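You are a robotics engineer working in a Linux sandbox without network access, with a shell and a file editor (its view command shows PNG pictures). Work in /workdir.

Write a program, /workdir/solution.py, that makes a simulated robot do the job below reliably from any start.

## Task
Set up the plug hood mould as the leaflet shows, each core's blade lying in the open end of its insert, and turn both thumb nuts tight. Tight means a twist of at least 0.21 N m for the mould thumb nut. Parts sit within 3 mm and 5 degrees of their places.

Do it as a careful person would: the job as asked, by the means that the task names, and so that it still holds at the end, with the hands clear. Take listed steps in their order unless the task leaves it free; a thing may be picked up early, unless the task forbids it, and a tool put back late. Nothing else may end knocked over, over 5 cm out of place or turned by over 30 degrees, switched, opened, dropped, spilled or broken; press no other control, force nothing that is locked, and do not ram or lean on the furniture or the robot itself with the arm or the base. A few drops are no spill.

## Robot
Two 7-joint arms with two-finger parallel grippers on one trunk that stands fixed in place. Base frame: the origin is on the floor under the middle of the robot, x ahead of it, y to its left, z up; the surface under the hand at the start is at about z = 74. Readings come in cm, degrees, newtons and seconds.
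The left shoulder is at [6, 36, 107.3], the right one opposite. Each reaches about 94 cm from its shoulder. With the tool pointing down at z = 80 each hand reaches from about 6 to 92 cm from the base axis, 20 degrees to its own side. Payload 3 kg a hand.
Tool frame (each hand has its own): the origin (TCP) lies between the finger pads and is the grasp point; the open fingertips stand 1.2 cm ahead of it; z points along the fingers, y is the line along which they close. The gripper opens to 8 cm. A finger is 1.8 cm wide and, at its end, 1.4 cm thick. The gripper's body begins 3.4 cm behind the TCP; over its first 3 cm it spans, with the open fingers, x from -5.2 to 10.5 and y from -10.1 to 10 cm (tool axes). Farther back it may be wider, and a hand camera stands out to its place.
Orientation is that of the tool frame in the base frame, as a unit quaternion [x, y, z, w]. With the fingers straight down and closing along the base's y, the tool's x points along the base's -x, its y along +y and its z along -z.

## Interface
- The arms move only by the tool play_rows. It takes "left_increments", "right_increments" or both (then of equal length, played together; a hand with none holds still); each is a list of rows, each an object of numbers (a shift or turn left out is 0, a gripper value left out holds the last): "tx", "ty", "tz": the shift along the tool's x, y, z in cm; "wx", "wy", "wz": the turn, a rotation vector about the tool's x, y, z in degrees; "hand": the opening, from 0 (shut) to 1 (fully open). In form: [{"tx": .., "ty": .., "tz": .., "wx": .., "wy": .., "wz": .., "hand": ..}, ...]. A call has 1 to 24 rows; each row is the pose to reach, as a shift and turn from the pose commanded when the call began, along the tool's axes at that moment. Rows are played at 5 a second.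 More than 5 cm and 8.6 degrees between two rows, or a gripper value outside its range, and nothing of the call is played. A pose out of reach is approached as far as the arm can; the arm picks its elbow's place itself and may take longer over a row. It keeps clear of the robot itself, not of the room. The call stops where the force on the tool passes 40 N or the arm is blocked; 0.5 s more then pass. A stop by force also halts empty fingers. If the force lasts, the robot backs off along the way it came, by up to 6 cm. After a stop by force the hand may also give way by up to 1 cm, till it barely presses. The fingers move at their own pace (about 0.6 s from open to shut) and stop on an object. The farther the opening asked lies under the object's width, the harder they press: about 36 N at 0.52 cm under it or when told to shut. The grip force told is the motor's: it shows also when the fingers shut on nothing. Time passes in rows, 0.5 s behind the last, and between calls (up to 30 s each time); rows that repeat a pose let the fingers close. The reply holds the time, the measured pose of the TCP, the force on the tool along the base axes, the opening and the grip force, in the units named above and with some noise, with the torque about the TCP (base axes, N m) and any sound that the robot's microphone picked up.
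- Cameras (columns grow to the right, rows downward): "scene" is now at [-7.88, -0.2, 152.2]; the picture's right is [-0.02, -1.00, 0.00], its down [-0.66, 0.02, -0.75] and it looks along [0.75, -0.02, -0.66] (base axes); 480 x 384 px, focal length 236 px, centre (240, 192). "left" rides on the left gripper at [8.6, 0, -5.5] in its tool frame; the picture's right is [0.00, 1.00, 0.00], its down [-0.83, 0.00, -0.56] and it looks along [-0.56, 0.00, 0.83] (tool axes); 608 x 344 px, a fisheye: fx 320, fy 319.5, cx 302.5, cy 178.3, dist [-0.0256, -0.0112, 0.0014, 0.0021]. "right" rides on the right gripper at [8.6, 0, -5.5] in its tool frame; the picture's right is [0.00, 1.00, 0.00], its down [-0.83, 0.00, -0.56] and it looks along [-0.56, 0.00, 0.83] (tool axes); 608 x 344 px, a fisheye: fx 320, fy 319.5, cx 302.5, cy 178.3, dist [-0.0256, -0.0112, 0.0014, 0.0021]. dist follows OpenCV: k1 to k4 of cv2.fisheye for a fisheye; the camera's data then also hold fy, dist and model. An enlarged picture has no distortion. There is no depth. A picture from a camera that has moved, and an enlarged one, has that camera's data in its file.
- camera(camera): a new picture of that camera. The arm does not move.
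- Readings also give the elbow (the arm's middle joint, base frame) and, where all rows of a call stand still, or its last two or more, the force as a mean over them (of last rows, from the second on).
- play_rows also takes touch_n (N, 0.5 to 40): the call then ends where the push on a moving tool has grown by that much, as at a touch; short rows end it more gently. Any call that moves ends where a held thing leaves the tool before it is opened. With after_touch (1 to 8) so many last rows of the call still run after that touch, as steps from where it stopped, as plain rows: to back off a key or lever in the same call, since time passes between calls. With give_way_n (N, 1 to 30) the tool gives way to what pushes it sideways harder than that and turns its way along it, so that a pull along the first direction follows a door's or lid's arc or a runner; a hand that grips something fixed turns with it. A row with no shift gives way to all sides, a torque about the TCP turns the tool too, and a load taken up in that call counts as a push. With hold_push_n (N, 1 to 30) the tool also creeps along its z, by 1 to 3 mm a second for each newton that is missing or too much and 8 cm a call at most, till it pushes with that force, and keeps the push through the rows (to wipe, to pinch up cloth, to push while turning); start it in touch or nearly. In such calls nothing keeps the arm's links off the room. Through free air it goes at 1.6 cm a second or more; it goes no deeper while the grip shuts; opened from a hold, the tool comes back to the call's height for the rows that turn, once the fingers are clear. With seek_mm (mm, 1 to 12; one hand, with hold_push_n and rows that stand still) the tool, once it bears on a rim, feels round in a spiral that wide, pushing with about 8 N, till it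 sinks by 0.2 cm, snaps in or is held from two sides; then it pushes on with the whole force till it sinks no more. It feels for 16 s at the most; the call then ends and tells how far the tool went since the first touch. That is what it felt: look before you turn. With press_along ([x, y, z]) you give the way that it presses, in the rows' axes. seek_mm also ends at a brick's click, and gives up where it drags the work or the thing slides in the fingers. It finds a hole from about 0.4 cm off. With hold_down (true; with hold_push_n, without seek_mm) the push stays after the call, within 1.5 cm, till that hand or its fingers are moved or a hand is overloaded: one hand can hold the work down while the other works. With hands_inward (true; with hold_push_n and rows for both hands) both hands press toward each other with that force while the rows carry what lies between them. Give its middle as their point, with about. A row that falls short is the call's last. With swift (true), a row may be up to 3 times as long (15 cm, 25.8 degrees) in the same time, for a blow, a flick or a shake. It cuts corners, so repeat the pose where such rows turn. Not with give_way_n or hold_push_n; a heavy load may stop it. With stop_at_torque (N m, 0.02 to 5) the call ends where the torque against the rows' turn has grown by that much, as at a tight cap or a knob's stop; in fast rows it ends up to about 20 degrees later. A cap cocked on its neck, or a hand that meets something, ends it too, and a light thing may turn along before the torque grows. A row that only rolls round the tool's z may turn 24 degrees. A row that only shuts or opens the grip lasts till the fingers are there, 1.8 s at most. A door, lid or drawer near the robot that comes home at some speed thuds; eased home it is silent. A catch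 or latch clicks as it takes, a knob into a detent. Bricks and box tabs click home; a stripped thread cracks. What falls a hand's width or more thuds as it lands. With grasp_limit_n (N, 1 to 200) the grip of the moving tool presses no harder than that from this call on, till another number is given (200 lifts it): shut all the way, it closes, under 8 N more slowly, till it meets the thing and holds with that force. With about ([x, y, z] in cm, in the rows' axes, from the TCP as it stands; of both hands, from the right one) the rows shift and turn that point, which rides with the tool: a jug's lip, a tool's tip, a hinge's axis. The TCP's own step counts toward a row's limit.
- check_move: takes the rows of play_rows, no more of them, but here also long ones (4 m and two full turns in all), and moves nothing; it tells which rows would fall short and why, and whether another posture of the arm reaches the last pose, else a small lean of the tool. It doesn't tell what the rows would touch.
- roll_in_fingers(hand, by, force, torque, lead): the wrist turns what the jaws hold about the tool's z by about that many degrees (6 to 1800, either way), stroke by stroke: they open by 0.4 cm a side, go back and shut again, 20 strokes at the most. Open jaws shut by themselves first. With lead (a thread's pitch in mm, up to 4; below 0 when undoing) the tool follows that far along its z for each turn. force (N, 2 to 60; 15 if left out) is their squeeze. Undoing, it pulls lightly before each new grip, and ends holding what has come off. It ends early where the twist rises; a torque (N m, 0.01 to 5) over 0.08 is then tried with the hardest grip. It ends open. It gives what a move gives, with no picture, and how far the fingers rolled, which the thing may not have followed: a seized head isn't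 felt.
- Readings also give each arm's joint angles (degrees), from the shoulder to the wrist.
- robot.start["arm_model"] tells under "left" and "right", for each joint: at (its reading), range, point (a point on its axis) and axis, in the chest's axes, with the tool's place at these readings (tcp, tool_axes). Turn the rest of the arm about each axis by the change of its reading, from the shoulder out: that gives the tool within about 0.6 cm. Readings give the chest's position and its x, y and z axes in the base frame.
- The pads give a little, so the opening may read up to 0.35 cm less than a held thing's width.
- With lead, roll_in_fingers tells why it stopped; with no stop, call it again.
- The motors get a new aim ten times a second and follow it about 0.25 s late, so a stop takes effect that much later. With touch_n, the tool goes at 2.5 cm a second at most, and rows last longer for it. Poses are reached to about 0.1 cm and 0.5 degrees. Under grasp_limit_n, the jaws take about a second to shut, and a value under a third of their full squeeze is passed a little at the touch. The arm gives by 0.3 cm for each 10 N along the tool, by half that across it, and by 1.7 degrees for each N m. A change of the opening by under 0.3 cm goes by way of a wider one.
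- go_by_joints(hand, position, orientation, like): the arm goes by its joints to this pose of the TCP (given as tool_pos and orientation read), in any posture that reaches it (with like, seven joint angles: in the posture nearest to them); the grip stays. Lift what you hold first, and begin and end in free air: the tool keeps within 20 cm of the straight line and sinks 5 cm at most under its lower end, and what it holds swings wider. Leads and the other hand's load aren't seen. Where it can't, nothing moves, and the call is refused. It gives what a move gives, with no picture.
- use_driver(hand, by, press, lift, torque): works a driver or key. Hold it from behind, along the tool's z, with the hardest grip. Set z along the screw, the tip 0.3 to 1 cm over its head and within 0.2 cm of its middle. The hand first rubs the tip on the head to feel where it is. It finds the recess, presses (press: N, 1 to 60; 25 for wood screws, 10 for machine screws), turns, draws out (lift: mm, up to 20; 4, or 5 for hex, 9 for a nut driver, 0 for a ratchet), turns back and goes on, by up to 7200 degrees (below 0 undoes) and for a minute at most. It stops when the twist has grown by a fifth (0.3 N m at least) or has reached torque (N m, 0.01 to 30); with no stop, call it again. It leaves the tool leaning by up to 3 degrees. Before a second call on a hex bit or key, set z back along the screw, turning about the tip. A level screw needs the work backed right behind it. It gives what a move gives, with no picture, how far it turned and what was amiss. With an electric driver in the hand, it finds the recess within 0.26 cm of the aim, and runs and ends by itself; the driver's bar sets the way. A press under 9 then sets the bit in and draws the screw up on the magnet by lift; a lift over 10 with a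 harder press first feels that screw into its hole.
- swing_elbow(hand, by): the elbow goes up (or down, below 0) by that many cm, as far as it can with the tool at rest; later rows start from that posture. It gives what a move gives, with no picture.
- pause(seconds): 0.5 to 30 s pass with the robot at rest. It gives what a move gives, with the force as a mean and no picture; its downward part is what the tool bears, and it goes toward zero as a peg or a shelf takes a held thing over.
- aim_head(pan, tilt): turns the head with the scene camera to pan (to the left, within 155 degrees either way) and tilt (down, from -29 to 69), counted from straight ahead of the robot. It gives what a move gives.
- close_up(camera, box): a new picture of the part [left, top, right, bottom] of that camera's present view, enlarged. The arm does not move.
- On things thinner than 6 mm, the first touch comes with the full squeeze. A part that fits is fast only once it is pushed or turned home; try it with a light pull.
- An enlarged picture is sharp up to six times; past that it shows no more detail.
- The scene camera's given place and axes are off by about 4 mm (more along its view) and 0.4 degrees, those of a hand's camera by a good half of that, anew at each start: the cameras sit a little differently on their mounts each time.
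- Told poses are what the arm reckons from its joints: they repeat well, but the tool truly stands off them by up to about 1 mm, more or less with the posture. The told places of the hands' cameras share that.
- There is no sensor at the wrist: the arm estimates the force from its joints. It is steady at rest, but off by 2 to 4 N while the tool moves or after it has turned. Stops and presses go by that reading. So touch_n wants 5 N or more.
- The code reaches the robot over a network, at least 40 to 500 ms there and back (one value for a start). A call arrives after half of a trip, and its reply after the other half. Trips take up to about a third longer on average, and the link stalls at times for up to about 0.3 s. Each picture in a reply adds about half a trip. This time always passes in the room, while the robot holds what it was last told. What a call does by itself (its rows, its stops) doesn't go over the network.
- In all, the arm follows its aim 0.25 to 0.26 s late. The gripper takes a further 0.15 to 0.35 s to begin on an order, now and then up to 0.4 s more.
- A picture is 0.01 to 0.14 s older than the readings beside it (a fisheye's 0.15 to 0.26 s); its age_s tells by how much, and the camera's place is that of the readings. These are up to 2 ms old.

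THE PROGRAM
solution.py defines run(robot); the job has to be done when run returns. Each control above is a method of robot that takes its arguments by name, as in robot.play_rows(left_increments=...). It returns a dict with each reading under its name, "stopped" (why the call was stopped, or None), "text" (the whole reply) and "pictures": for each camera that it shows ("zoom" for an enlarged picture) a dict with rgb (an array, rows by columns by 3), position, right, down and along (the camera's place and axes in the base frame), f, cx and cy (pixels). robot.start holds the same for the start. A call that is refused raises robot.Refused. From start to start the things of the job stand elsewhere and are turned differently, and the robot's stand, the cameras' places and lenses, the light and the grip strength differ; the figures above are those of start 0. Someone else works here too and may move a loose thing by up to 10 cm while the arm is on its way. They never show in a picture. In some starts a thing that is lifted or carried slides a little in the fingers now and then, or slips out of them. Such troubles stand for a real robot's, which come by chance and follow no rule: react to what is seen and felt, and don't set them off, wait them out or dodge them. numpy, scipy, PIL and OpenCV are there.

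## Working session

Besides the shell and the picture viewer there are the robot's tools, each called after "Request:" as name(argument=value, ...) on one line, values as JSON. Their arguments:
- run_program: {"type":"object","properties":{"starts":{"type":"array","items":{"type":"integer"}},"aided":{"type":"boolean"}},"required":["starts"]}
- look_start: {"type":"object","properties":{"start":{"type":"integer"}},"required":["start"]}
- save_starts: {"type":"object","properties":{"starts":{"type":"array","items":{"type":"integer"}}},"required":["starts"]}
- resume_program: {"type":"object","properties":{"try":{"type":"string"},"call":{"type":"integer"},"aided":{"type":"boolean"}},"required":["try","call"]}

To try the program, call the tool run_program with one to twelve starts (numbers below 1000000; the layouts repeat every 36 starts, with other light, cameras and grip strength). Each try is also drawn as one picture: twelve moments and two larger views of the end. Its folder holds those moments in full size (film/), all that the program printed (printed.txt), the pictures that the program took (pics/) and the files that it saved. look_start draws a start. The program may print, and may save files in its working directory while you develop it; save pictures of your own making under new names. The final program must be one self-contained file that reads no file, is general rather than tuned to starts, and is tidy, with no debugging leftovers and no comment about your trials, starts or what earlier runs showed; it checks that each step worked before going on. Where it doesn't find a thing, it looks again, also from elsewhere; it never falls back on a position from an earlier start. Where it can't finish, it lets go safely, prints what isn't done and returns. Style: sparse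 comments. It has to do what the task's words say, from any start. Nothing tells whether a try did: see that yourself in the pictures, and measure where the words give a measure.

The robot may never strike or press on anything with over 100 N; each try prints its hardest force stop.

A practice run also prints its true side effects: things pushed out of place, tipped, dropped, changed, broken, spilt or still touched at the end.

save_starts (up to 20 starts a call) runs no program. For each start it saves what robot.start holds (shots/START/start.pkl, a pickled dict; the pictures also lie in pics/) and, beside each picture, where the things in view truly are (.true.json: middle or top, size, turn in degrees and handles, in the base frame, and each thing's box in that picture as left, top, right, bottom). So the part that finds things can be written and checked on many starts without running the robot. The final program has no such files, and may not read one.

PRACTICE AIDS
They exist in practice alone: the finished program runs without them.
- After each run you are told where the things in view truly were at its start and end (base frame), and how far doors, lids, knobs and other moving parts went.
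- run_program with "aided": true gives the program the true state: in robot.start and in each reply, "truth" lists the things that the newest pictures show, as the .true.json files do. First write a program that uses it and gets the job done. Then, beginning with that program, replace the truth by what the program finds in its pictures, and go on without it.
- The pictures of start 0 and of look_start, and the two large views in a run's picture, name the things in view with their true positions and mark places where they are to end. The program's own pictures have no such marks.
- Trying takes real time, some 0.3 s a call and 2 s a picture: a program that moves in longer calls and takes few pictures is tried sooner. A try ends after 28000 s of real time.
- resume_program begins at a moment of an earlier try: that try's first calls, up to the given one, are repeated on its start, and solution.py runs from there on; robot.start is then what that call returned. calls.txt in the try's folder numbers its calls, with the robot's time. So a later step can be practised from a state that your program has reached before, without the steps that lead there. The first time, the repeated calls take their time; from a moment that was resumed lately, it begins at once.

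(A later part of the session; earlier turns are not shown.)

```bash
cd /workdir && cat src/h_run.py
```

```text
# ---------------------------------------------------------------- the job

STROKE, TIGHT_TORQUE = 285, 0.3
NUT_TOOL = shift(z=2.05) @ DOWN  # high enough for the fingertips to pass over the guide pin
TAPS = [radius * turn("z", angle)[:2, 0] for radius, step in ((0, 360), (0.13, 60), (0.25, 30)) for angle in range(0, 360, step)]
EMPTY, MOST_SETBACKS = 0.15, 24


class Job(Scout):
    def __init__(self, robot):
        super().__init__(robot)
        self.move, self.lost_at = None, None
        self.nut = None  # a nut that is on its stud but not tight yet: the arm, its final pose, and how far it has to go

    def hover_over(self, arm, move):
        """A pose above the grip from which to look, shifted aside where things are close."""
        joints, others = arm.posture(move.pick), self.others(move.thing)

        def ease(offset):
            room = self.room(shift(*offset) @ move.pick, fingers(5), arm.links(joints) + offset, others)
            return (room / ROOMY).min() - 0.1 * np.hypot(*offset[:2]) + arm.reaches(shift(*offset) @ move.pick)

        offsets = grid([0, -1, 1], [0, -1, 1], [HOVER])
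        return shift(*offsets[0] if joints is None else max(offsets, key=ease)) @ move.pick

    def approach(self, things, planner):
        """Brings a hand over the easiest of the things. Gives the move to make with it, or None."""
        for looks in range(5):
            move = min(filter(None, map(planner, things)), key=lambda option: option.cost, default=None)
            if not move:
                return None
            distance, angle = separation(move.arm.pose, shift(z=HOVER) @ move.pick)
            if not looks or distance > 2.5 or angle > 17:
                self.travel(move.arm, self.hover_over(move.arm, move), max(move.opening, 5))
                if looks < 3:
                    things = [self.inspect(move.arm, move.thing)]
                    continue
            return move

    def next_move(self, seat):
        things = [thing for thing in self.loose if thing.kind == seat.kind]
        if not things:
            raise Setback(f"no {seat.kind} is in sight")
        things = [thing for thing in things if self.perched(thing) and self.bolster.gap(thing.middle[None], 5) < 5] or things
        move = self.approach(things, lambda thing: self.plan(thing, seat))
        if not move:
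            neighbours = [other for other in self.loose if any(0 < np.linalg.norm(other.middle - thing.middle) - 1
                                                               < thing.shape.radius + 5 for thing in things)]
            move = self.approach(neighbours, lambda thing: self.relocation(thing, alike(thing.kind, thing.pose)[0]))
        if not move:
            self.decoys += [thing.middle for thing in things]
            self.inspected = [thing for thing in self.inspected if thing not in things]
            raise Setback(f"no {seat.kind} is within reach")
        return move

    def check_grip(self):
        hold = self.move.hold
        if not EMPTY < self.move.arm.opening < hold.width + 0.3 + 3 * abs(hold.slant[1, 2]):
            raise Setback(f"the {self.move.thing.kind} is not in the fingers")

    def pick(self, move):
        arm, thing, self.move = move.arm, move.thing, move
        above = self.hover_over(arm, move)
        arm.play(between(arm.pose, above, 1) + [above] * 3, move.opening)
        for height, stride in ((3, 0.5), (0, 0.5), (0, 0.2)):
            if height or separation(arm.pose, move.pick)[0] > 0.25:
                arm.feel(shift(z=height) @ move.pick, stride, 8)
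        if separation(arm.pose, move.pick)[0] > 0.25:
            raise Setback(f"the fingers met something on the way to the {thing.kind}")
        arm.glide(move.pick)
        self.loose.remove(thing)
        if move.way == "rake":
            return
        arm.set_opening(0)
        self.check_grip()
        off = untwist(inverse(arm.pose) @ move.pick) * (1, 0, 1, 0, 1, 0)
        self.load = Thing(thing.kind, twist(off) @ inverse(move.hold.pose))
        if move.way != "drag":
            arm.glide(shift(z=3) @ arm.pose, 1)
            self.check_grip()

    def let_go(self, arm, opening):
        arm.set_opening(opening)
        self.load = None
        arm.glide(shift(z=HOVER) @ arm.pose, 0.8)

    def set_down(self, arm, target, release):
        self.travel(arm, shift(z=1.5) @ target @ inverse(self.load.pose))
        spins = range(-45, 46, 3) if "core" in self.load.kind else ()
        self.regard_load(arm, arm.look(carry(arm.pose, self.load.middle), 7), arm.jaws, spins)
        goal = target @ inverse(self.load.pose)
        arm.glide(shift(z=0.8) @ goal, 0.5)
        arm.lower(shift(z=0.1) @ goal, 0.05)
        self.loose.append(Thing(self.load.kind, target))
        self.inspected.append(self.loose[-1])
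        self.let_go(arm, release)

    def draw_near(self, move):
        move.arm.feel(shift(*move.target[:2, 3] - move.thing.pose[:2, 3], 0.05) @ move.arm.pose, 0.5, 15)
        slide = move.arm.pose[:2, 3] - move.pick[:2, 3]
        self.loose.append(Thing(move.thing.kind, shift(*slide) @ move.thing.pose))
        if move.way == "rake":
            move.arm.glide(shift(*-0.4 * unit(slide)) @ move.arm.pose)
        self.let_go(move.arm, move.release)

    def insert(self, move, seat):
        """Lowers the held part into its seat. Gives the seat's pose as this hand sees it and how far short it stopped."""
        arm, place = move.arm, inverse(self.bolster.pose) @ move.target
        home, entered = {"top plate": (0.2, 0.3), "thumb nut": (1, 1.6)}.get(seat.kind, (0.12, 0.4))
        self.travel(arm, shift(z=seat.depth + 1.1) @ move.target @ inverse(self.load.pose))
        for taps in (1, 1, 7, len(TAPS)):
            target = self.aim(arm, seat) @ place
            goal = target @ inverse(self.load.pose)
            distance, angle = separation(goal, move.target @ move.hold.pose)
            if (distance > 0.4 or angle > 3) and not self.effort(arm, goal, Thing(seat.kind, target), [move.release], self.others(None))[1]:
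                raise Setback(f"the {seat.kind} has slid in the fingers")
            for tap in TAPS[:taps] if separation(arm.pose, goal)[1] < 2.5 else ():
                arm.glide(shift(*tap, seat.depth + 0.3) @ goal, 0.4)
                short = arm.lower(shift(*tap) @ goal, home)
                self.check_grip()
                note("short", arm.pose[:3, 3] - goal[:3, 3], tap)
                if short < entered:
                    return shift(*tap) @ target, short
                arm.glide(shift(z=seat.depth + 0.4 - short) @ arm.pose, 0.4)
            arm.glide(shift(z=seat.depth + 0.9) @ goal, 0.5)
        raise Setback(f"the {seat.kind} does not go in")

    def install(self, seat):
        move = self.next_move(seat)
        self.pick(move)
        if move.way == "seat":
            target, short = self.insert(move, seat)
            if seat.kind == "thumb nut":
                self.nut, self.load = (move.arm, target, short), None
                return
            self.let_go(move.arm, move.release)
            seated, seen = self.view_seat(move.arm, seat)
            if not seated:
                self.loose += [seen] if seen else []
                self.inspected.append(seen)
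                raise Setback(f"the {seat.kind} does not sit in its place")
            self.tick_off(seat)
        elif move.way == "shift":
            self.set_down(move.arm, move.target, move.release)
        else:
            self.draw_near(move)
        self.shifts += move.way != "seat"
        if self.shifts > 5:
            raise Setback(f"no good grip on the {seat.kind} is found")

    def tighten(self, seat):
        """Runs the nut down in long strokes, then turns it until the wrist feels it tight."""
        arm, target, short = self.nut

        def tool(rise):
            return shift(*target[:3, 3] + UP * max(rise, 0)) @ turn("z", heading(arm.pose @ DOWN)) @ NUT_TOOL

        def stroke(degrees, rise, stride):
            arm.roll(arm.roll_to_middle() - degrees / 2, 4)
            arm.glide(tool(rise))
            arm.set_opening(0)
            if arm.opening < 2:
                self.nut = None
                raise Setback("the thumb nut is not on its stud")
            arm.roll(degrees, 0, stride)

        if separation(arm.pose, tool(short))[0] > 2:
            target = self.due.pose
            self.travel(arm, tool(HOVER), 5)
            target = self.aim(arm, seat) @ seat.pose
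            arm.glide(tool(3))
            for _ in range(2):
                arm.feel(tool(short), 0.4)
            if separation(arm.pose, tool(short))[0] > 0.3:
                raise Setback("the fingers met something on the way to the thumb nut")
        for done in range(int(short / (THREAD_PITCH * STROKE / 360))):
            self.nut = arm, target, short - (done + 1) * THREAD_PITCH * STROKE / 360
            stroke(STROKE, self.nut[2] - 0.1, 20)
        for _ in range(6):
            arm.roll(arm.roll_to_middle(), 4)
            arm.glide(tool(0))
            if arm.turn_until(TIGHT_TORQUE):
                break
        else:
            raise Setback("the thumb nut does not get tight")
        stroke(70, 0, 10)
        self.let_go(arm, 4.2)
        if not self.view_seat(arm, seat)[0]:
            self.nut = arm, target, 0.3
            raise Setback("the thumb nut is not down on the plate")
        self.nut = None
        self.tick_off(seat)

    def tick_off(self, seat):
        self.done.append(seat)
        self.setbacks, self.shifts, self.decoys = 0, 0, []

    def free_hand(self):
        """Puts down whatever the working hand holds and takes the hand away."""
        arm = self.active
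        if not arm:
            return
        arm.rest()
        if self.load and arm.opening < EMPTY:
            self.load, self.lost_at = None, arm.pose[:3, 3]
        if not self.load and arm.opening > EMPTY and arm.squeeze > 5:
            arm.set_opening(arm.opening + 1)
        if arm.pose[2, 3] < self.level + 9:
            arm.feel(shift(z=3.5) @ arm.pose, 0.5, 20)
        if self.load:
            held, hold = Thing(self.load.kind, arm.pose @ self.load.pose), self.move.hold._replace(pose=inverse(self.load.pose))
            targets = self.free_poses(held, self.move.target)
            _, target, release = min((self.landing(arm, held, one, arm.pose, targets) for one in (hold, self.move.hold)),
                                     key=lambda option: option[0])
            if target is None:
                raise Setback(f"there is nowhere to put the {held.kind} down")
            self.set_down(arm, target, release)
        self.park()

    def recover(self, seat):
        """Looks the bench over again, with the hands' cameras too where a part is missing or doubtful."""
        self.free_hand()
        self.survey(self.overview(), None if self.nut else seat.kind)
        guesses = [thing for thing in self.loose if thing.kind == seat.kind]
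        doubtful = [thing for thing in guesses if thing not in self.inspected and (thing.score < 0.48 or len(self.decoys) > 1)]
        missing = sum(other.kind == seat.kind for other in SEATS[len(self.done):]) > len(guesses) - len(doubtful)
        if missing and not self.nut and (self.setbacks % 2 or not guesses):
            self.loose = [thing for thing in self.loose if thing not in doubtful]
            if not self.search(seat.kind, self.bolster.middle if self.lost_at is None else self.lost_at):
                self.loose += doubtful
                if not guesses or self.setbacks % 9 == 0:
                    self.decoys = []  # one of them may have been the part after all

    def work(self):
        troubled = False
        while len(self.done) < len(SEATS) and self.setbacks < MOST_SETBACKS:
            seat = SEATS[len(self.done)]
            try:
                if self.head_mend is None:
                    self.begin()
                elif troubled:
                    self.recover(seat)
                elif self.nut:
                    self.tighten(seat)
                else:
                    self.install(seat)
                troubled = False
            except (Setback, self.robot.Refused) as trouble:
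                print(f"Setback with the {seat.kind}: {trouble}")
                self.setbacks, troubled = self.setbacks + 1, True

    def finish(self):
        for _ in range(3):
            try:
                self.free_hand()
            except (Setback, self.robot.Refused) as trouble:
                print(f"Setback while clearing the hands: {trouble}")
        left = [seat.kind for seat in SEATS[len(self.done):]]
        print("Not done: " + ", ".join(left) if left else "The mould is set up and both thumb nuts are tight.")


def run(robot):
    job = Job(robot)
    try:
        job.work()
    finally:
        job.finish()
```

```bash
cd /workdir
cat src/f_plan.py
```

```text
# ---------------------------------------------------------------- planning

Seat = namedtuple("Seat", "kind pose depth")  # the pose on the bolster, and from how far above it the part is guided
Hold = namedtuple("Hold", "pose width cost slant")  # the tool in the part's frame, and its further slant while it closes
Move = namedtuple("Move", "cost arm thing hold pick opening target release way")  # way: seat, shift, drag or rake

SEATS = [Seat(kind, shift(x, side * y, z), depth) for kind, x, y, z, depth in [
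    ("brass insert", ROW_X, POCKET_Y[1], FLOOR, 1.0),
    ("copper insert", ROW_X, POCKET_Y[0], FLOOR, 1.0),
    ("wide core", SOCKET_X, POCKET_Y[1], FLOOR, 1.0),
    ("slim core", SOCKET_X, POCKET_Y[0], FLOOR, 1.0),
    ("guide pin", ROW_X, PIN_Y, FLOOR, 1.0),
    ("top plate", ROW_X, 0, PLATE_TOP - 1.6, 3.4),
    ("sprue bush", ROW_X, 0, PLATE_TOP - 1.1, 1.1),
    ("thumb nut", ROW_X, STUD_Y, PLATE_TOP, STUD_TOP - PLATE_TOP)] for side in (-1, 1)[:PARTS[kind]]]

# Two opposite faces of a part: a frame between them with y across, the width, their extent in x and z, the best point.
Grip = namedtuple("Grip", "frame width face best cost")
CROSSWISE, LENGTHWISE, ENDWISE = np.eye(4), turn("z", 90), turn("x", 90)
POOR_HOLD = 2.6  # from this cost on, a part is rather drawn along the bench than lifted


def core_grips(blade):
    grips = [Grip(CROSSWISE, 1.6, (-0.8, 0.8, 0, 3.2), (0, 2.6), 0), Grip(LENGTHWISE, 1.6, (-0.8, 0.8, 3, 3.2), (0, 3.3), 0.7),
             Grip(shift(1.8) @ LENGTHWISE, 5.2, (-blade, blade, 1.9, 2.1), (0, 2), 0.7),
             Grip(shift(z=1.6) @ ENDWISE, 3.2, (-0.8, 0.8, -0.8, 0.8), (0, 0), 0.2)]
    for x in (3, 4.1):
        grips.append(Grip(CROSSWISE, 2 * blade, (2.8, 4.4, 1.9, 2.1), (x, 2), x / 2))
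        grips.append(Grip(shift(z=2) @ ENDWISE, 0.48, (2.8, 4.4, -blade, blade), (x, 0), x / 3))
        for askew in (turn("z", angle) for angle in (-36, -24, -12, 12, 24, 36)):
            width = (2 * blade + 2.2 * abs(askew[1, 0])) / askew[0, 0]
            grips.append(Grip(shift(x) @ askew, width, (-0.2, 0.2, 1.8, 2.2), (0, 2), POOR_HOLD + x / 10))
    for askew in (turn("z", angle) for angle in (-45, -22, 22, 45)):
        grips.append(Grip(askew, 1.6 * np.abs(askew[0, :2]).sum(), (0, 0, 0.3, 3.1), (0, 2.5), 1.6))
    return grips


INSERT_GRIPS = [Grip(LENGTHWISE, 4, (-1.2, 1.2, 0, 2), (0, 1.6), 0), Grip(CROSSWISE, 2.4, (-2, 2, 0, 2), (0, 1.6), 0.2),
                Grip(shift(z=1) @ ENDWISE, 2, (-2, 2, -1.2, 1.2), (0, 0), 0.8)]
GRIPS = {"brass insert": INSERT_GRIPS, "copper insert": INSERT_GRIPS, "wide core": core_grips(0.58),
         "slim core": core_grips(0.33), "guide pin": [Grip(CROSSWISE, 1.2, (0, 0, 0.3, 3.3), (0, 2.8), 0)],
         "top plate": [Grip(LENGTHWISE, 4.4, (x - 0.3, x + 0.3, 0.4, 1.3), (x, 1.5), abs(x) / 10) for x in (0, -7, 7, -11, 11)],
         "sprue bush": [Grip(CROSSWISE, 2.8, (0, 0, 1.1, 2.45), (0, 2.1), 0),
                        Grip(shift(z=1.23) @ ENDWISE, 2.45, (-0.5, 0.5, -0.5, 0.5), (0, 0), 0.8)],
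         "thumb nut": [Grip(CROSSWISE, 3, (0, 0, 0.53, 1.57), (0, 1.4), 0),
                       Grip(shift(z=0.79) @ ENDWISE, 1.57, (-0.6, 0.6, -0.6, 0.6), (0, 0), 0.8)]}
PAD, PAD_HALF, HOVER, MOST_LEAN = 0.33, 0.875, 6.0, 68
TIGHT, ROOMY = np.array([0.06, 0.12, 0.1]), np.array([0.6, 2.0, 3.0])  # room for the fingers, the hand and the arm


def bite(pads, attitude, face):
    """How deeply square pads with these middles overlap the face."""
    low, high, axes = np.array(face[::2]), np.array(face[1::2]), attitude[:3:2, :3:2]
    off, half = pads[..., ::2] - (low + high) / 2, (high - low) / 2
    return np.minimum(PAD_HALF + half @ np.abs(axes) - np.abs(off @ axes), PAD_HALF * np.abs(axes[0]).sum() + half - np.abs(off)).min(-1)


def holds_between(kind, floors, square, step):
    """Holds that keep the fingers above two planes of the part's frame: the surface it leaves and the one it goes to."""
    holds, ticks = [], np.arange(-22, 13) * 0.1
    offsets = grid([0] if square and kind in ("top plate", "thumb nut") else ticks[10:], [0], ticks)
    for grip in GRIPS[kind]:
        if abs(wrap(4 * heading(grip.frame))) > 1 and (square or floors[:, 2].min() < 0.99):
            continue  # a grip askew only serves to move a standing part
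        points, planes = offsets + (grip.best[0], 0, grip.best[1]), floors @ grip.frame
        points = points[bite(points, np.eye(4), grip.face) > 0]
        heights, astray = points @ planes[:, :3].T + planes[:, 3], np.linalg.norm(points[:, ::2] - grip.best, axis=1)
        slants = [0] if square else np.arange(-22.5, 23, step) * (0.55 if grip.width > 2 else 1.3)
        for flip, pitch, slant in itertools.product((0, 180), np.arange(0, 360, step), slants):
            attitude = turn("z", flip) @ turn("y", pitch)
            ups = planes[:, :3] @ (attitude @ turn("x", slant))[:3, :3]
            if ups[:, 2].max() > -np.cos(np.radians(MOST_LEAN)):
                continue
            free = heights + ((fingers(grip.width + 0.8 + 0.6 * bool(slant)) - UP * PAD) @ ups.T).min(0)
            uneven = grip.width / 2 * np.tan(np.radians(slant)) * attitude[:3, 2]
            depth = bite(np.array([points - uneven, points + uneven]), attitude, grip.face).min(0)
            cost = (grip.cost + 0.4 * astray + 3 * np.maximum(PAD_HALF - depth, 0) + (1 + abs(slant) / 15) * bool(slant)
                    + 2 * np.maximum(0.3 - free, 0).sum(1))
            cost[(free.min(1) < 0.13) | (depth < 0.39)] = np.inf
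            if cost.min() < np.inf:
                half = turn("x", slant / 2)  # the part may or may not square itself to slanted pads
                holds += [Hold(grip.frame @ shift(*points[i]) @ attitude @ half @ shift(z=-PAD), grip.width, cost[i],
                               about(UP * PAD, half)) for i in {(cost - k * free.sum(1)).argmin() for k in (0, 0.8, 5)}]
    return holds


def lean_of(tools):
    return np.degrees(np.arccos(np.clip(-tools[..., 2, 2], -1, 1)))


def alike(kind, pose):
    """The poses in which the part looks the same and has a level y axis if it is round."""
    if kind not in ROUND:
        return [pose, pose @ turn("z", 180)] if kind == "top plate" else [pose]
    if abs(pose[2, 2]) > 0.98:
        return [pose @ turn("z", spin - heading(pose)) for spin in range(0, 360, 15)]
    return [pose @ turn("z", np.degrees(np.arctan2(pose[2, 1], pose[2, 0])))]


class Bench:
    """What is known to stand where, and the ways of the hands among it."""

    def __init__(self, arms):
        self.arms, self.active, self.shifts = arms, None, 0
        self.level, self.bolster = BENCH_HEIGHT, None
        self.fixtures, self.loose, self.done = [], [], []

    @property
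    def seated(self):
        return [Thing(seat.kind, self.bolster.pose @ seat.pose) for seat in self.done]

    @property
    def due(self):
        """The next part, as it is to sit."""
        seat = SEATS[len(self.done)]
        return Thing(seat.kind, self.bolster.pose @ seat.pose)

    @property
    def standing(self):
        return [self.bolster] + self.fixtures + self.seated

    def perched(self, thing):
        return thing.low[2] > self.level + 0.5

    def gap(self, points, things, limit):
        low, high = points.min(0), points.max(0)
        for thing in things:
            if max((low - thing.high).max(), (thing.low - high).max()) < max(limit, 0):
                limit = thing.gap(points, limit)
        return limit

    def room(self, tool, near, links, things, limits=ROOMY):
        hand = carry(tool, HAND)
        return np.array([self.gap(carry(tool, near), things, limits[0]),
                         self.gap(hand, things, min(limits[1], hand[:, 2].min() - self.level)),
                         self.gap(links, things, min(limits[2] + LINK_RADIUS, links[:, 2].min() - self.level)) - LINK_RADIUS])

    def effort(self, arm, tool, part, openings, others):
        """How awkward it is to have the fingers round the part there, and the best of the openings."""
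        best, hand = (np.inf, None), carry(tool, HAND)
        if hand[:, 2].min() < self.level + TIGHT[1] or self.gap(hand, others + [part], TIGHT[1]) < TIGHT[1]:
            return best
        distance, angle = separation(arm.pose, tool)
        joints = arm.posture(tool, arm.joints if distance < 9 and angle < 20 else None)
        if joints is None or arm.posture(shift(z=HOVER) @ tool, joints) is None:
            return best
        for rank, opening in enumerate(openings):
            tips = carry(tool, fingers(opening))
            if tips[:, 2].min() < self.level + 0.12 or part.gap(tips, 0.2) < 0.12:
                continue
            room = self.room(tool, fingers(opening), arm.links(joints), others)
            if (room > TIGHT).all():
                cramp = 1.5 * ((1 - room / ROOMY) ** 2).sum() + 20 * max(0.55 - room[1:].min(), 0)
                best = min(best, (arm.strain(joints) + cramp + 0.15 * rank, opening))
            if room[0] >= ROOMY[0] or (room[1:] <= TIGHT[1:]).any():
                break
        return best

    def screened(self, arm, tool, part):
        """Whether something stands between the hand's camera and the part."""
        eye, top = carry(tool @ arm.mount, (0, 0, 0)) + 3 * UP, np.array([[*part.middle[:2], part.high[2] - 0.3]])
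        return any(other.gap(top, 1) > 0.65 and other.hides(top, eye, 0.6)[0] for other in self.standing)

    def others(self, thing):
        return self.standing + [other for other in self.loose if other is not thing]

    def landing(self, arm, thing, hold, start, targets):
        """The easiest target for a held part: the effort, the target and the opening that lets go."""
        best = np.inf, None, None
        for turning, i in sorted((separation(start, pose @ hold.pose)[1] / 600, i) for i, pose in enumerate(targets)):
            if turning < best[0] and arm.reaches(targets[i] @ hold.pose):
                effort, release = self.effort(arm, targets[i] @ hold.pose, Thing(thing.kind, targets[i]),
                                              hold.width + np.array([1.2, 0.7, 0.4]), self.others(thing))
                if effort + turning < best[0]:
                    effort += 2 * self.screened(arm, targets[i] @ hold.pose, Thing(thing.kind, targets[i]))
                if effort + turning < best[0]:
                    best = effort + turning, targets[i], release
        return best

    def transfer(self, thing, targets, floor, way, ceiling=np.inf, step=7.5):
        """The easiest move with one grip to any of the targets, which are all tilted alike, if it costs under ceiling."""
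        starts, options, best = np.array(alike(thing.kind, thing.pose)), [], None
        floors = np.array([starts[0][2] - (0, 0, 0, thing.low[2]), targets[0][2] - (0, 0, 0, floor)])
        most = {"thumb nut": 1, "top plate": 8}.get(thing.kind, 62) if way == "seat" else MOST_LEAN
        for hold in holds_between(thing.kind, floors, way == "seat", step):
            picks, ends = starts[:(len(starts) + 1) // 2] @ hold.pose @ hold.slant, np.array(targets) @ hold.pose
            leans = np.array([lean_of(picks[0]), lean_of(ends[0])])
            if leans[1] > most or abs(hold.pose[1, 3]) > 3 and way != "drag":
                continue
            cost = hold.cost + (leans / 60 + (leans / 50) ** 2).sum() + ((leans[1] / 32) ** 2 if way == "seat" else 2.5)
            options += [(cost + 0.3 * (arm is not self.active), arm, hold, picks[arm.reaches(picks)])
                        for arm in self.arms if arm.reaches(picks).any() and arm.reaches(ends).any()]
        others = self.others(thing)
        for cost, arm, hold, picks in sorted(options, key=lambda option: option[0]):
            if cost >= ceiling:
                break
            if thing.shape.gap(carry(hold.pose @ inverse(hold.slant), fingers(hold.width + 0.5)), 0.1) < 0.1:
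                continue
            ways = []
            for tool in picks:
                effort, opening = self.effort(arm, tool, thing, hold.width + np.array([2.2, 1.4, 0.8]), others)
                ways.append((cost + effort + separation(arm.pose, tool)[1] / 400, tool, opening))
            cost, pick, opening = min(ways, key=lambda option: option[0])
            effort, target, release = self.landing(arm, thing, hold, pick, targets if cost < ceiling else [])
            if cost + effort < ceiling:
                best = Move(cost + effort, arm, thing, hold, pick, opening, target, release, way)
                ceiling = 0.93 * best.cost
        return best

    def free_poses(self, thing, attitude):
        """Poses at a free spot in front of the bolster, or beside it."""
        others, long = self.others(thing), thing.kind == "top plate"
        outline = grid([0], np.linspace(-12, 12, 13) if long else [0], [1])
        spots = carry(self.bolster.pose, grid(np.arange(-22, 5, 2), np.arange(-24, 25, 2), [0]))
        wish = 0.8 * carry(self.bolster.pose, (-18, 0, 0)) + 0.2 * thing.middle
        spot = max(spots, key=lambda at: 8 * self.gap(at + outline, others, 6) + 3 * self.gap(at + outline, self.standing, 13)
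                   - np.linalg.norm(at - wish))
        poses = [resting(thing.kind, turn("z", yaw) @ attitude) for yaw in range(0, 360, 180 if long else 15)]
        least = min(pose[0, 2] for pose in poses)  # a lying part is stood up most easily with its top toward the robot
        return [shift(spot[0], spot[1], self.level) @ pose for pose in poses if pose[0, 2] < least + 1.1]

    def slid_poses(self, thing, distance):
        """The poses that the part can be drawn to, that far toward the robot."""
        if self.perched(thing):
            return []
        others, outline = self.others(thing), carry(thing.pose, thing.shape.points)
        slides = [distance * turn("z", bearing)[:3, 0] for bearing in (180, 155, 205, 130, 230, 105, 255)]
        return [shift(*slide) @ thing.pose for slide in slides if self.gap(outline + slide, [self.bolster], 3) > 1.2
                and all(self.gap(outline + t * slide, others, 1) > 0.5 for t in np.linspace(0.2, 1, 6))]

    def seating(self, thing, seat):
        floor = seat.pose[2, 3] + self.level + (seat.depth if seat.depth < 2 else 0)
        return self.transfer(thing, alike(thing.kind, self.bolster.pose @ seat.pose), floor, "seat")

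    def relocation(self, thing, attitude, **search):
        return self.transfer(thing, self.free_poses(thing, attitude), self.level, "shift", **search)

    def drag(self, thing, seat):
        """A move that draws the plate nearer by one end, if it can to where its middle is within reach."""
        moves, place = [], self.loose.index(thing)
        for target in (pose for distance in (9, 7, 5.5, 4, 2.5) for pose in self.slid_poses(thing, distance)):
            move = self.transfer(thing, [target], self.level, "drag")
            if move:
                self.loose[place] = Thing(thing.kind, target)
                after = self.seating(self.loose[place], seat) or self.relocation(self.loose[place], np.eye(4))
                self.loose[place] = thing
                moves.append(move._replace(cost=move.cost + (after.cost if after else target[0, 3])))
        return min(moves, key=lambda move: move.cost, default=None)

    def dragged(self, move):
        """The same grip, used to draw the part out into the open without lifting it, where there is room for that."""
        thing, options = move.thing, [(np.inf, move)]
        for target in (pose for distance in (9, 6, 3.5) for pose in self.slid_poses(thing, distance)):
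            slide = target[:3, 3] - thing.pose[:3, 3]
            efforts = [self.effort(move.arm, shift(*part) @ move.pick, Thing(thing.kind, shift(*part) @ thing.pose), [move.opening],
                                   self.others(thing))[0] for part in np.linspace(slide / 6, slide, 6)]
            gain = slide @ unit(carry(self.bolster.pose, (-18, 0, 0)) - thing.middle)
            options.append((np.mean(efforts) - gain, move._replace(target=target, release=move.opening, way="drag")))
        return min(options, key=lambda option: option[0])[1]

    def rake(self, thing):
        """A move in which one finger of the open hand draws the part out toward the open."""
        moves, others, bulk = [], self.others(thing), carry(thing.pose, thing.shape.skin.mean(0))
        for target, side, askew, pitch in itertools.product(self.slid_poses(thing, 7) + self.slid_poses(thing, 3.5),
                                                            (1, -1), (0, -12, 12), range(-45, 46, 15)):
            slide = target[:3, 3] - thing.pose[:3, 3]
            pick = turn("z", np.degrees(np.arctan2(slide[1], slide[0])) + 90 * side + askew) @ DOWN @ turn("y", pitch)
            pick[:3, 3] = bulk - carry(pick, (0, 4 * side, PAD))
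            pick[2, 3] += self.level + 0.3 - carry(pick, fingers(8))[:, 2].min()
            tips = carry(pick, fingers(8))
            pusher = tips[(tips - bulk) @ unit(slide) < 4]
            back = next((way for way in np.outer(np.arange(4, -1, -0.15), -unit(slide)) if thing.gap(pusher + way, 1) < 0.55), None)
            if back is None or thing.gap((tips + back)[tips[:, 2] < self.level + 1], 1) > 0.7:
                continue  # pushed so high up, it would tip over
            path = [shift(*back + t * slide) @ pick for t in (0, 0.35, 0.7, 1.05)]
            for arm in (arm for arm in self.arms if arm.reaches(path[0])):
                cost = max(self.effort(arm, tool, Thing(thing.kind, tool @ inverse(path[0]) @ thing.pose), [8], others)[0] for tool in path)
                cost += 6 + abs(pitch) / 45 + abs(askew) / 30 + 0.35 * slide @ unit(thing.middle - carry(self.bolster.pose, (-18, 0, 0)))
                moves.append(Move(cost, arm, thing, Hold(inverse(thing.pose) @ path[0], 8, 0, np.eye(4)), path[0], 8, target, 8, "rake"))
        return min((move for move in moves if move.cost < np.inf), key=lambda move: move.cost, default=None)

    def righting(self, thing, attitude, ceiling=np.inf):
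        """A move that turns the part to the attitude, or so nearly that it settles there when let go."""
        best, tilting = None, swing(attitude[2, :3], alike(thing.kind, thing.pose)[0][2, :3])
        for short in (0, 7.5, 15)[:1 if np.linalg.norm(tilting) < 1.2 else 2 if thing.kind == "guide pin" else 3]:
            move = self.relocation(thing, attitude @ twist(np.r_[0, 0, 0, -np.radians(short) * unit(tilting)]), ceiling=ceiling - short / 4)
            if move:
                best, ceiling = move, move.cost + short / 4
        return best

    def plan(self, thing, seat):
        """A move to the seat or, where no grip suits both ends, to a spot from which it goes better."""
        move = self.seating(thing, seat)
        if not move or move.cost > 3:
            move = self.righting(thing, np.eye(4), move.cost - 1.5 * self.shifts if move else np.inf) or move
        if thing.kind == "top plate" and thing.tilt < 5 and (not move or move.cost > 7):
            return self.drag(thing, seat) or move
        sides = [("y", 90), ("y", -90)] if thing.kind in ROUND else [("x", 90), ("x", -90), ("y", -90)]
        for side in sides + [("y", 180)] * int(thing.tilt < 172) if thing.tilt > 110 else ():
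            move = move or self.righting(thing, turn(*side))
        if not move or thing.tilt < 5 and move.cost > 9:
            attitude = alike(thing.kind, thing.pose)[0]
            move = (not move and self.relocation(thing, attitude, ceiling=9)
                    or self.relocation(thing, attitude, ceiling=move.cost if move else np.inf, step=2.5) or move)
        if not move or move.hold.cost >= POOR_HOLD and angle_between(move.target[2, :3], thing.pose[2, :3]) < 5:
            move = min(filter(None, [move and self.dragged(move), self.rake(thing)]), key=lambda option: option.cost, default=None)
        return move

    def route(self, arm, goal, near):
        """Poses that take the tool to the goal, as low as clears everything. near: the fingers and their load."""
        start, end = arm.pose, arm.posture(goal)
        if end is None:
            raise Setback("a pose is out of reach")
        roll = -arm.sign * np.degrees(end[6] - arm.joints[6] + (end[4] * np.cos(end[5]) - arm.joints[4] * np.cos(arm.joints[5])))
        front = carry(self.bolster.pose, (-6, 8 * arm.sign, 12))
        best = np.inf, None
        for via in (None, start[:3, 3], goal[:3, 3], (start[:3, 3] + goal[:3, 3]) / 2, front):
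            corners = [start, start.copy(), goal.copy(), goal]
            if via is not None:
                corners[1][:3, 3] = corners[2][:3, 3] = via
            poses = [start] + [pose for a, b, hint in zip(corners, corners[1:], (None, roll, None))
                               if not np.allclose(a, b) for pose in between(a, b, 2.5, 7, hint)]
            best = min(best, self.lifted(arm, poses, near), key=lambda option: option[0])
            if best[0] < 12:
                break
        if best[1] is None:
            raise Setback("there is no clear way for the arm")
        return best[1]

    def lifted(self, arm, poses, near):
        """Raises the poses over what is in the way. Gives a cost and the raised path."""
        things, wish = self.standing + self.loose, np.array([1.5, 2.0, 2.0])
        joints, lifts, squeeze = arm.joints, [], 0
        for i, pose in enumerate(poses):
            joints = arm.posture(pose, joints)
            if joints is None:
                return np.inf, None
            links, tried = arm.links(joints), []
            least = max(self.level + 4.6 - carry(pose, near)[:, 2].min(), 0)
            for lift in least + np.array([0, 1, 2, 3, 4, 5.5, 7, 9, 12, 15, 18, 22]):
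                room = self.room(shift(z=lift) @ pose, near, links + UP * lift, things, wish)
                if room.min() > (0.3 if 0 < i < len(poses) - 1 else 0):
                    tried.append((lift + 16 * (1 - room / wish).max() ** 2, lift))
                if tried and min(tried)[0] < lift + 1:
                    break
            if not tried:
                return np.inf, None
            lifts.append(min(tried)[1])
            squeeze = max(squeeze, min(tried)[0] - lifts[-1])
        apart = np.abs(np.subtract.outer(np.arange(len(poses)), np.arange(len(poses))))
        lifts = np.maximum((np.array(lifts) - 0.7 * np.maximum(apart - 1, 0)).max(1), 0)
        path = [poses[0]] + [shift(z=lift) @ pose for lift, pose in zip(lifts, poses)] + [poses[-1]]
        return (lifts.max() + 2 * squeeze + len(poses) / 15,
                [pose for a, b in zip(path, path[1:]) for pose in between(a, b, 2.8)])
```

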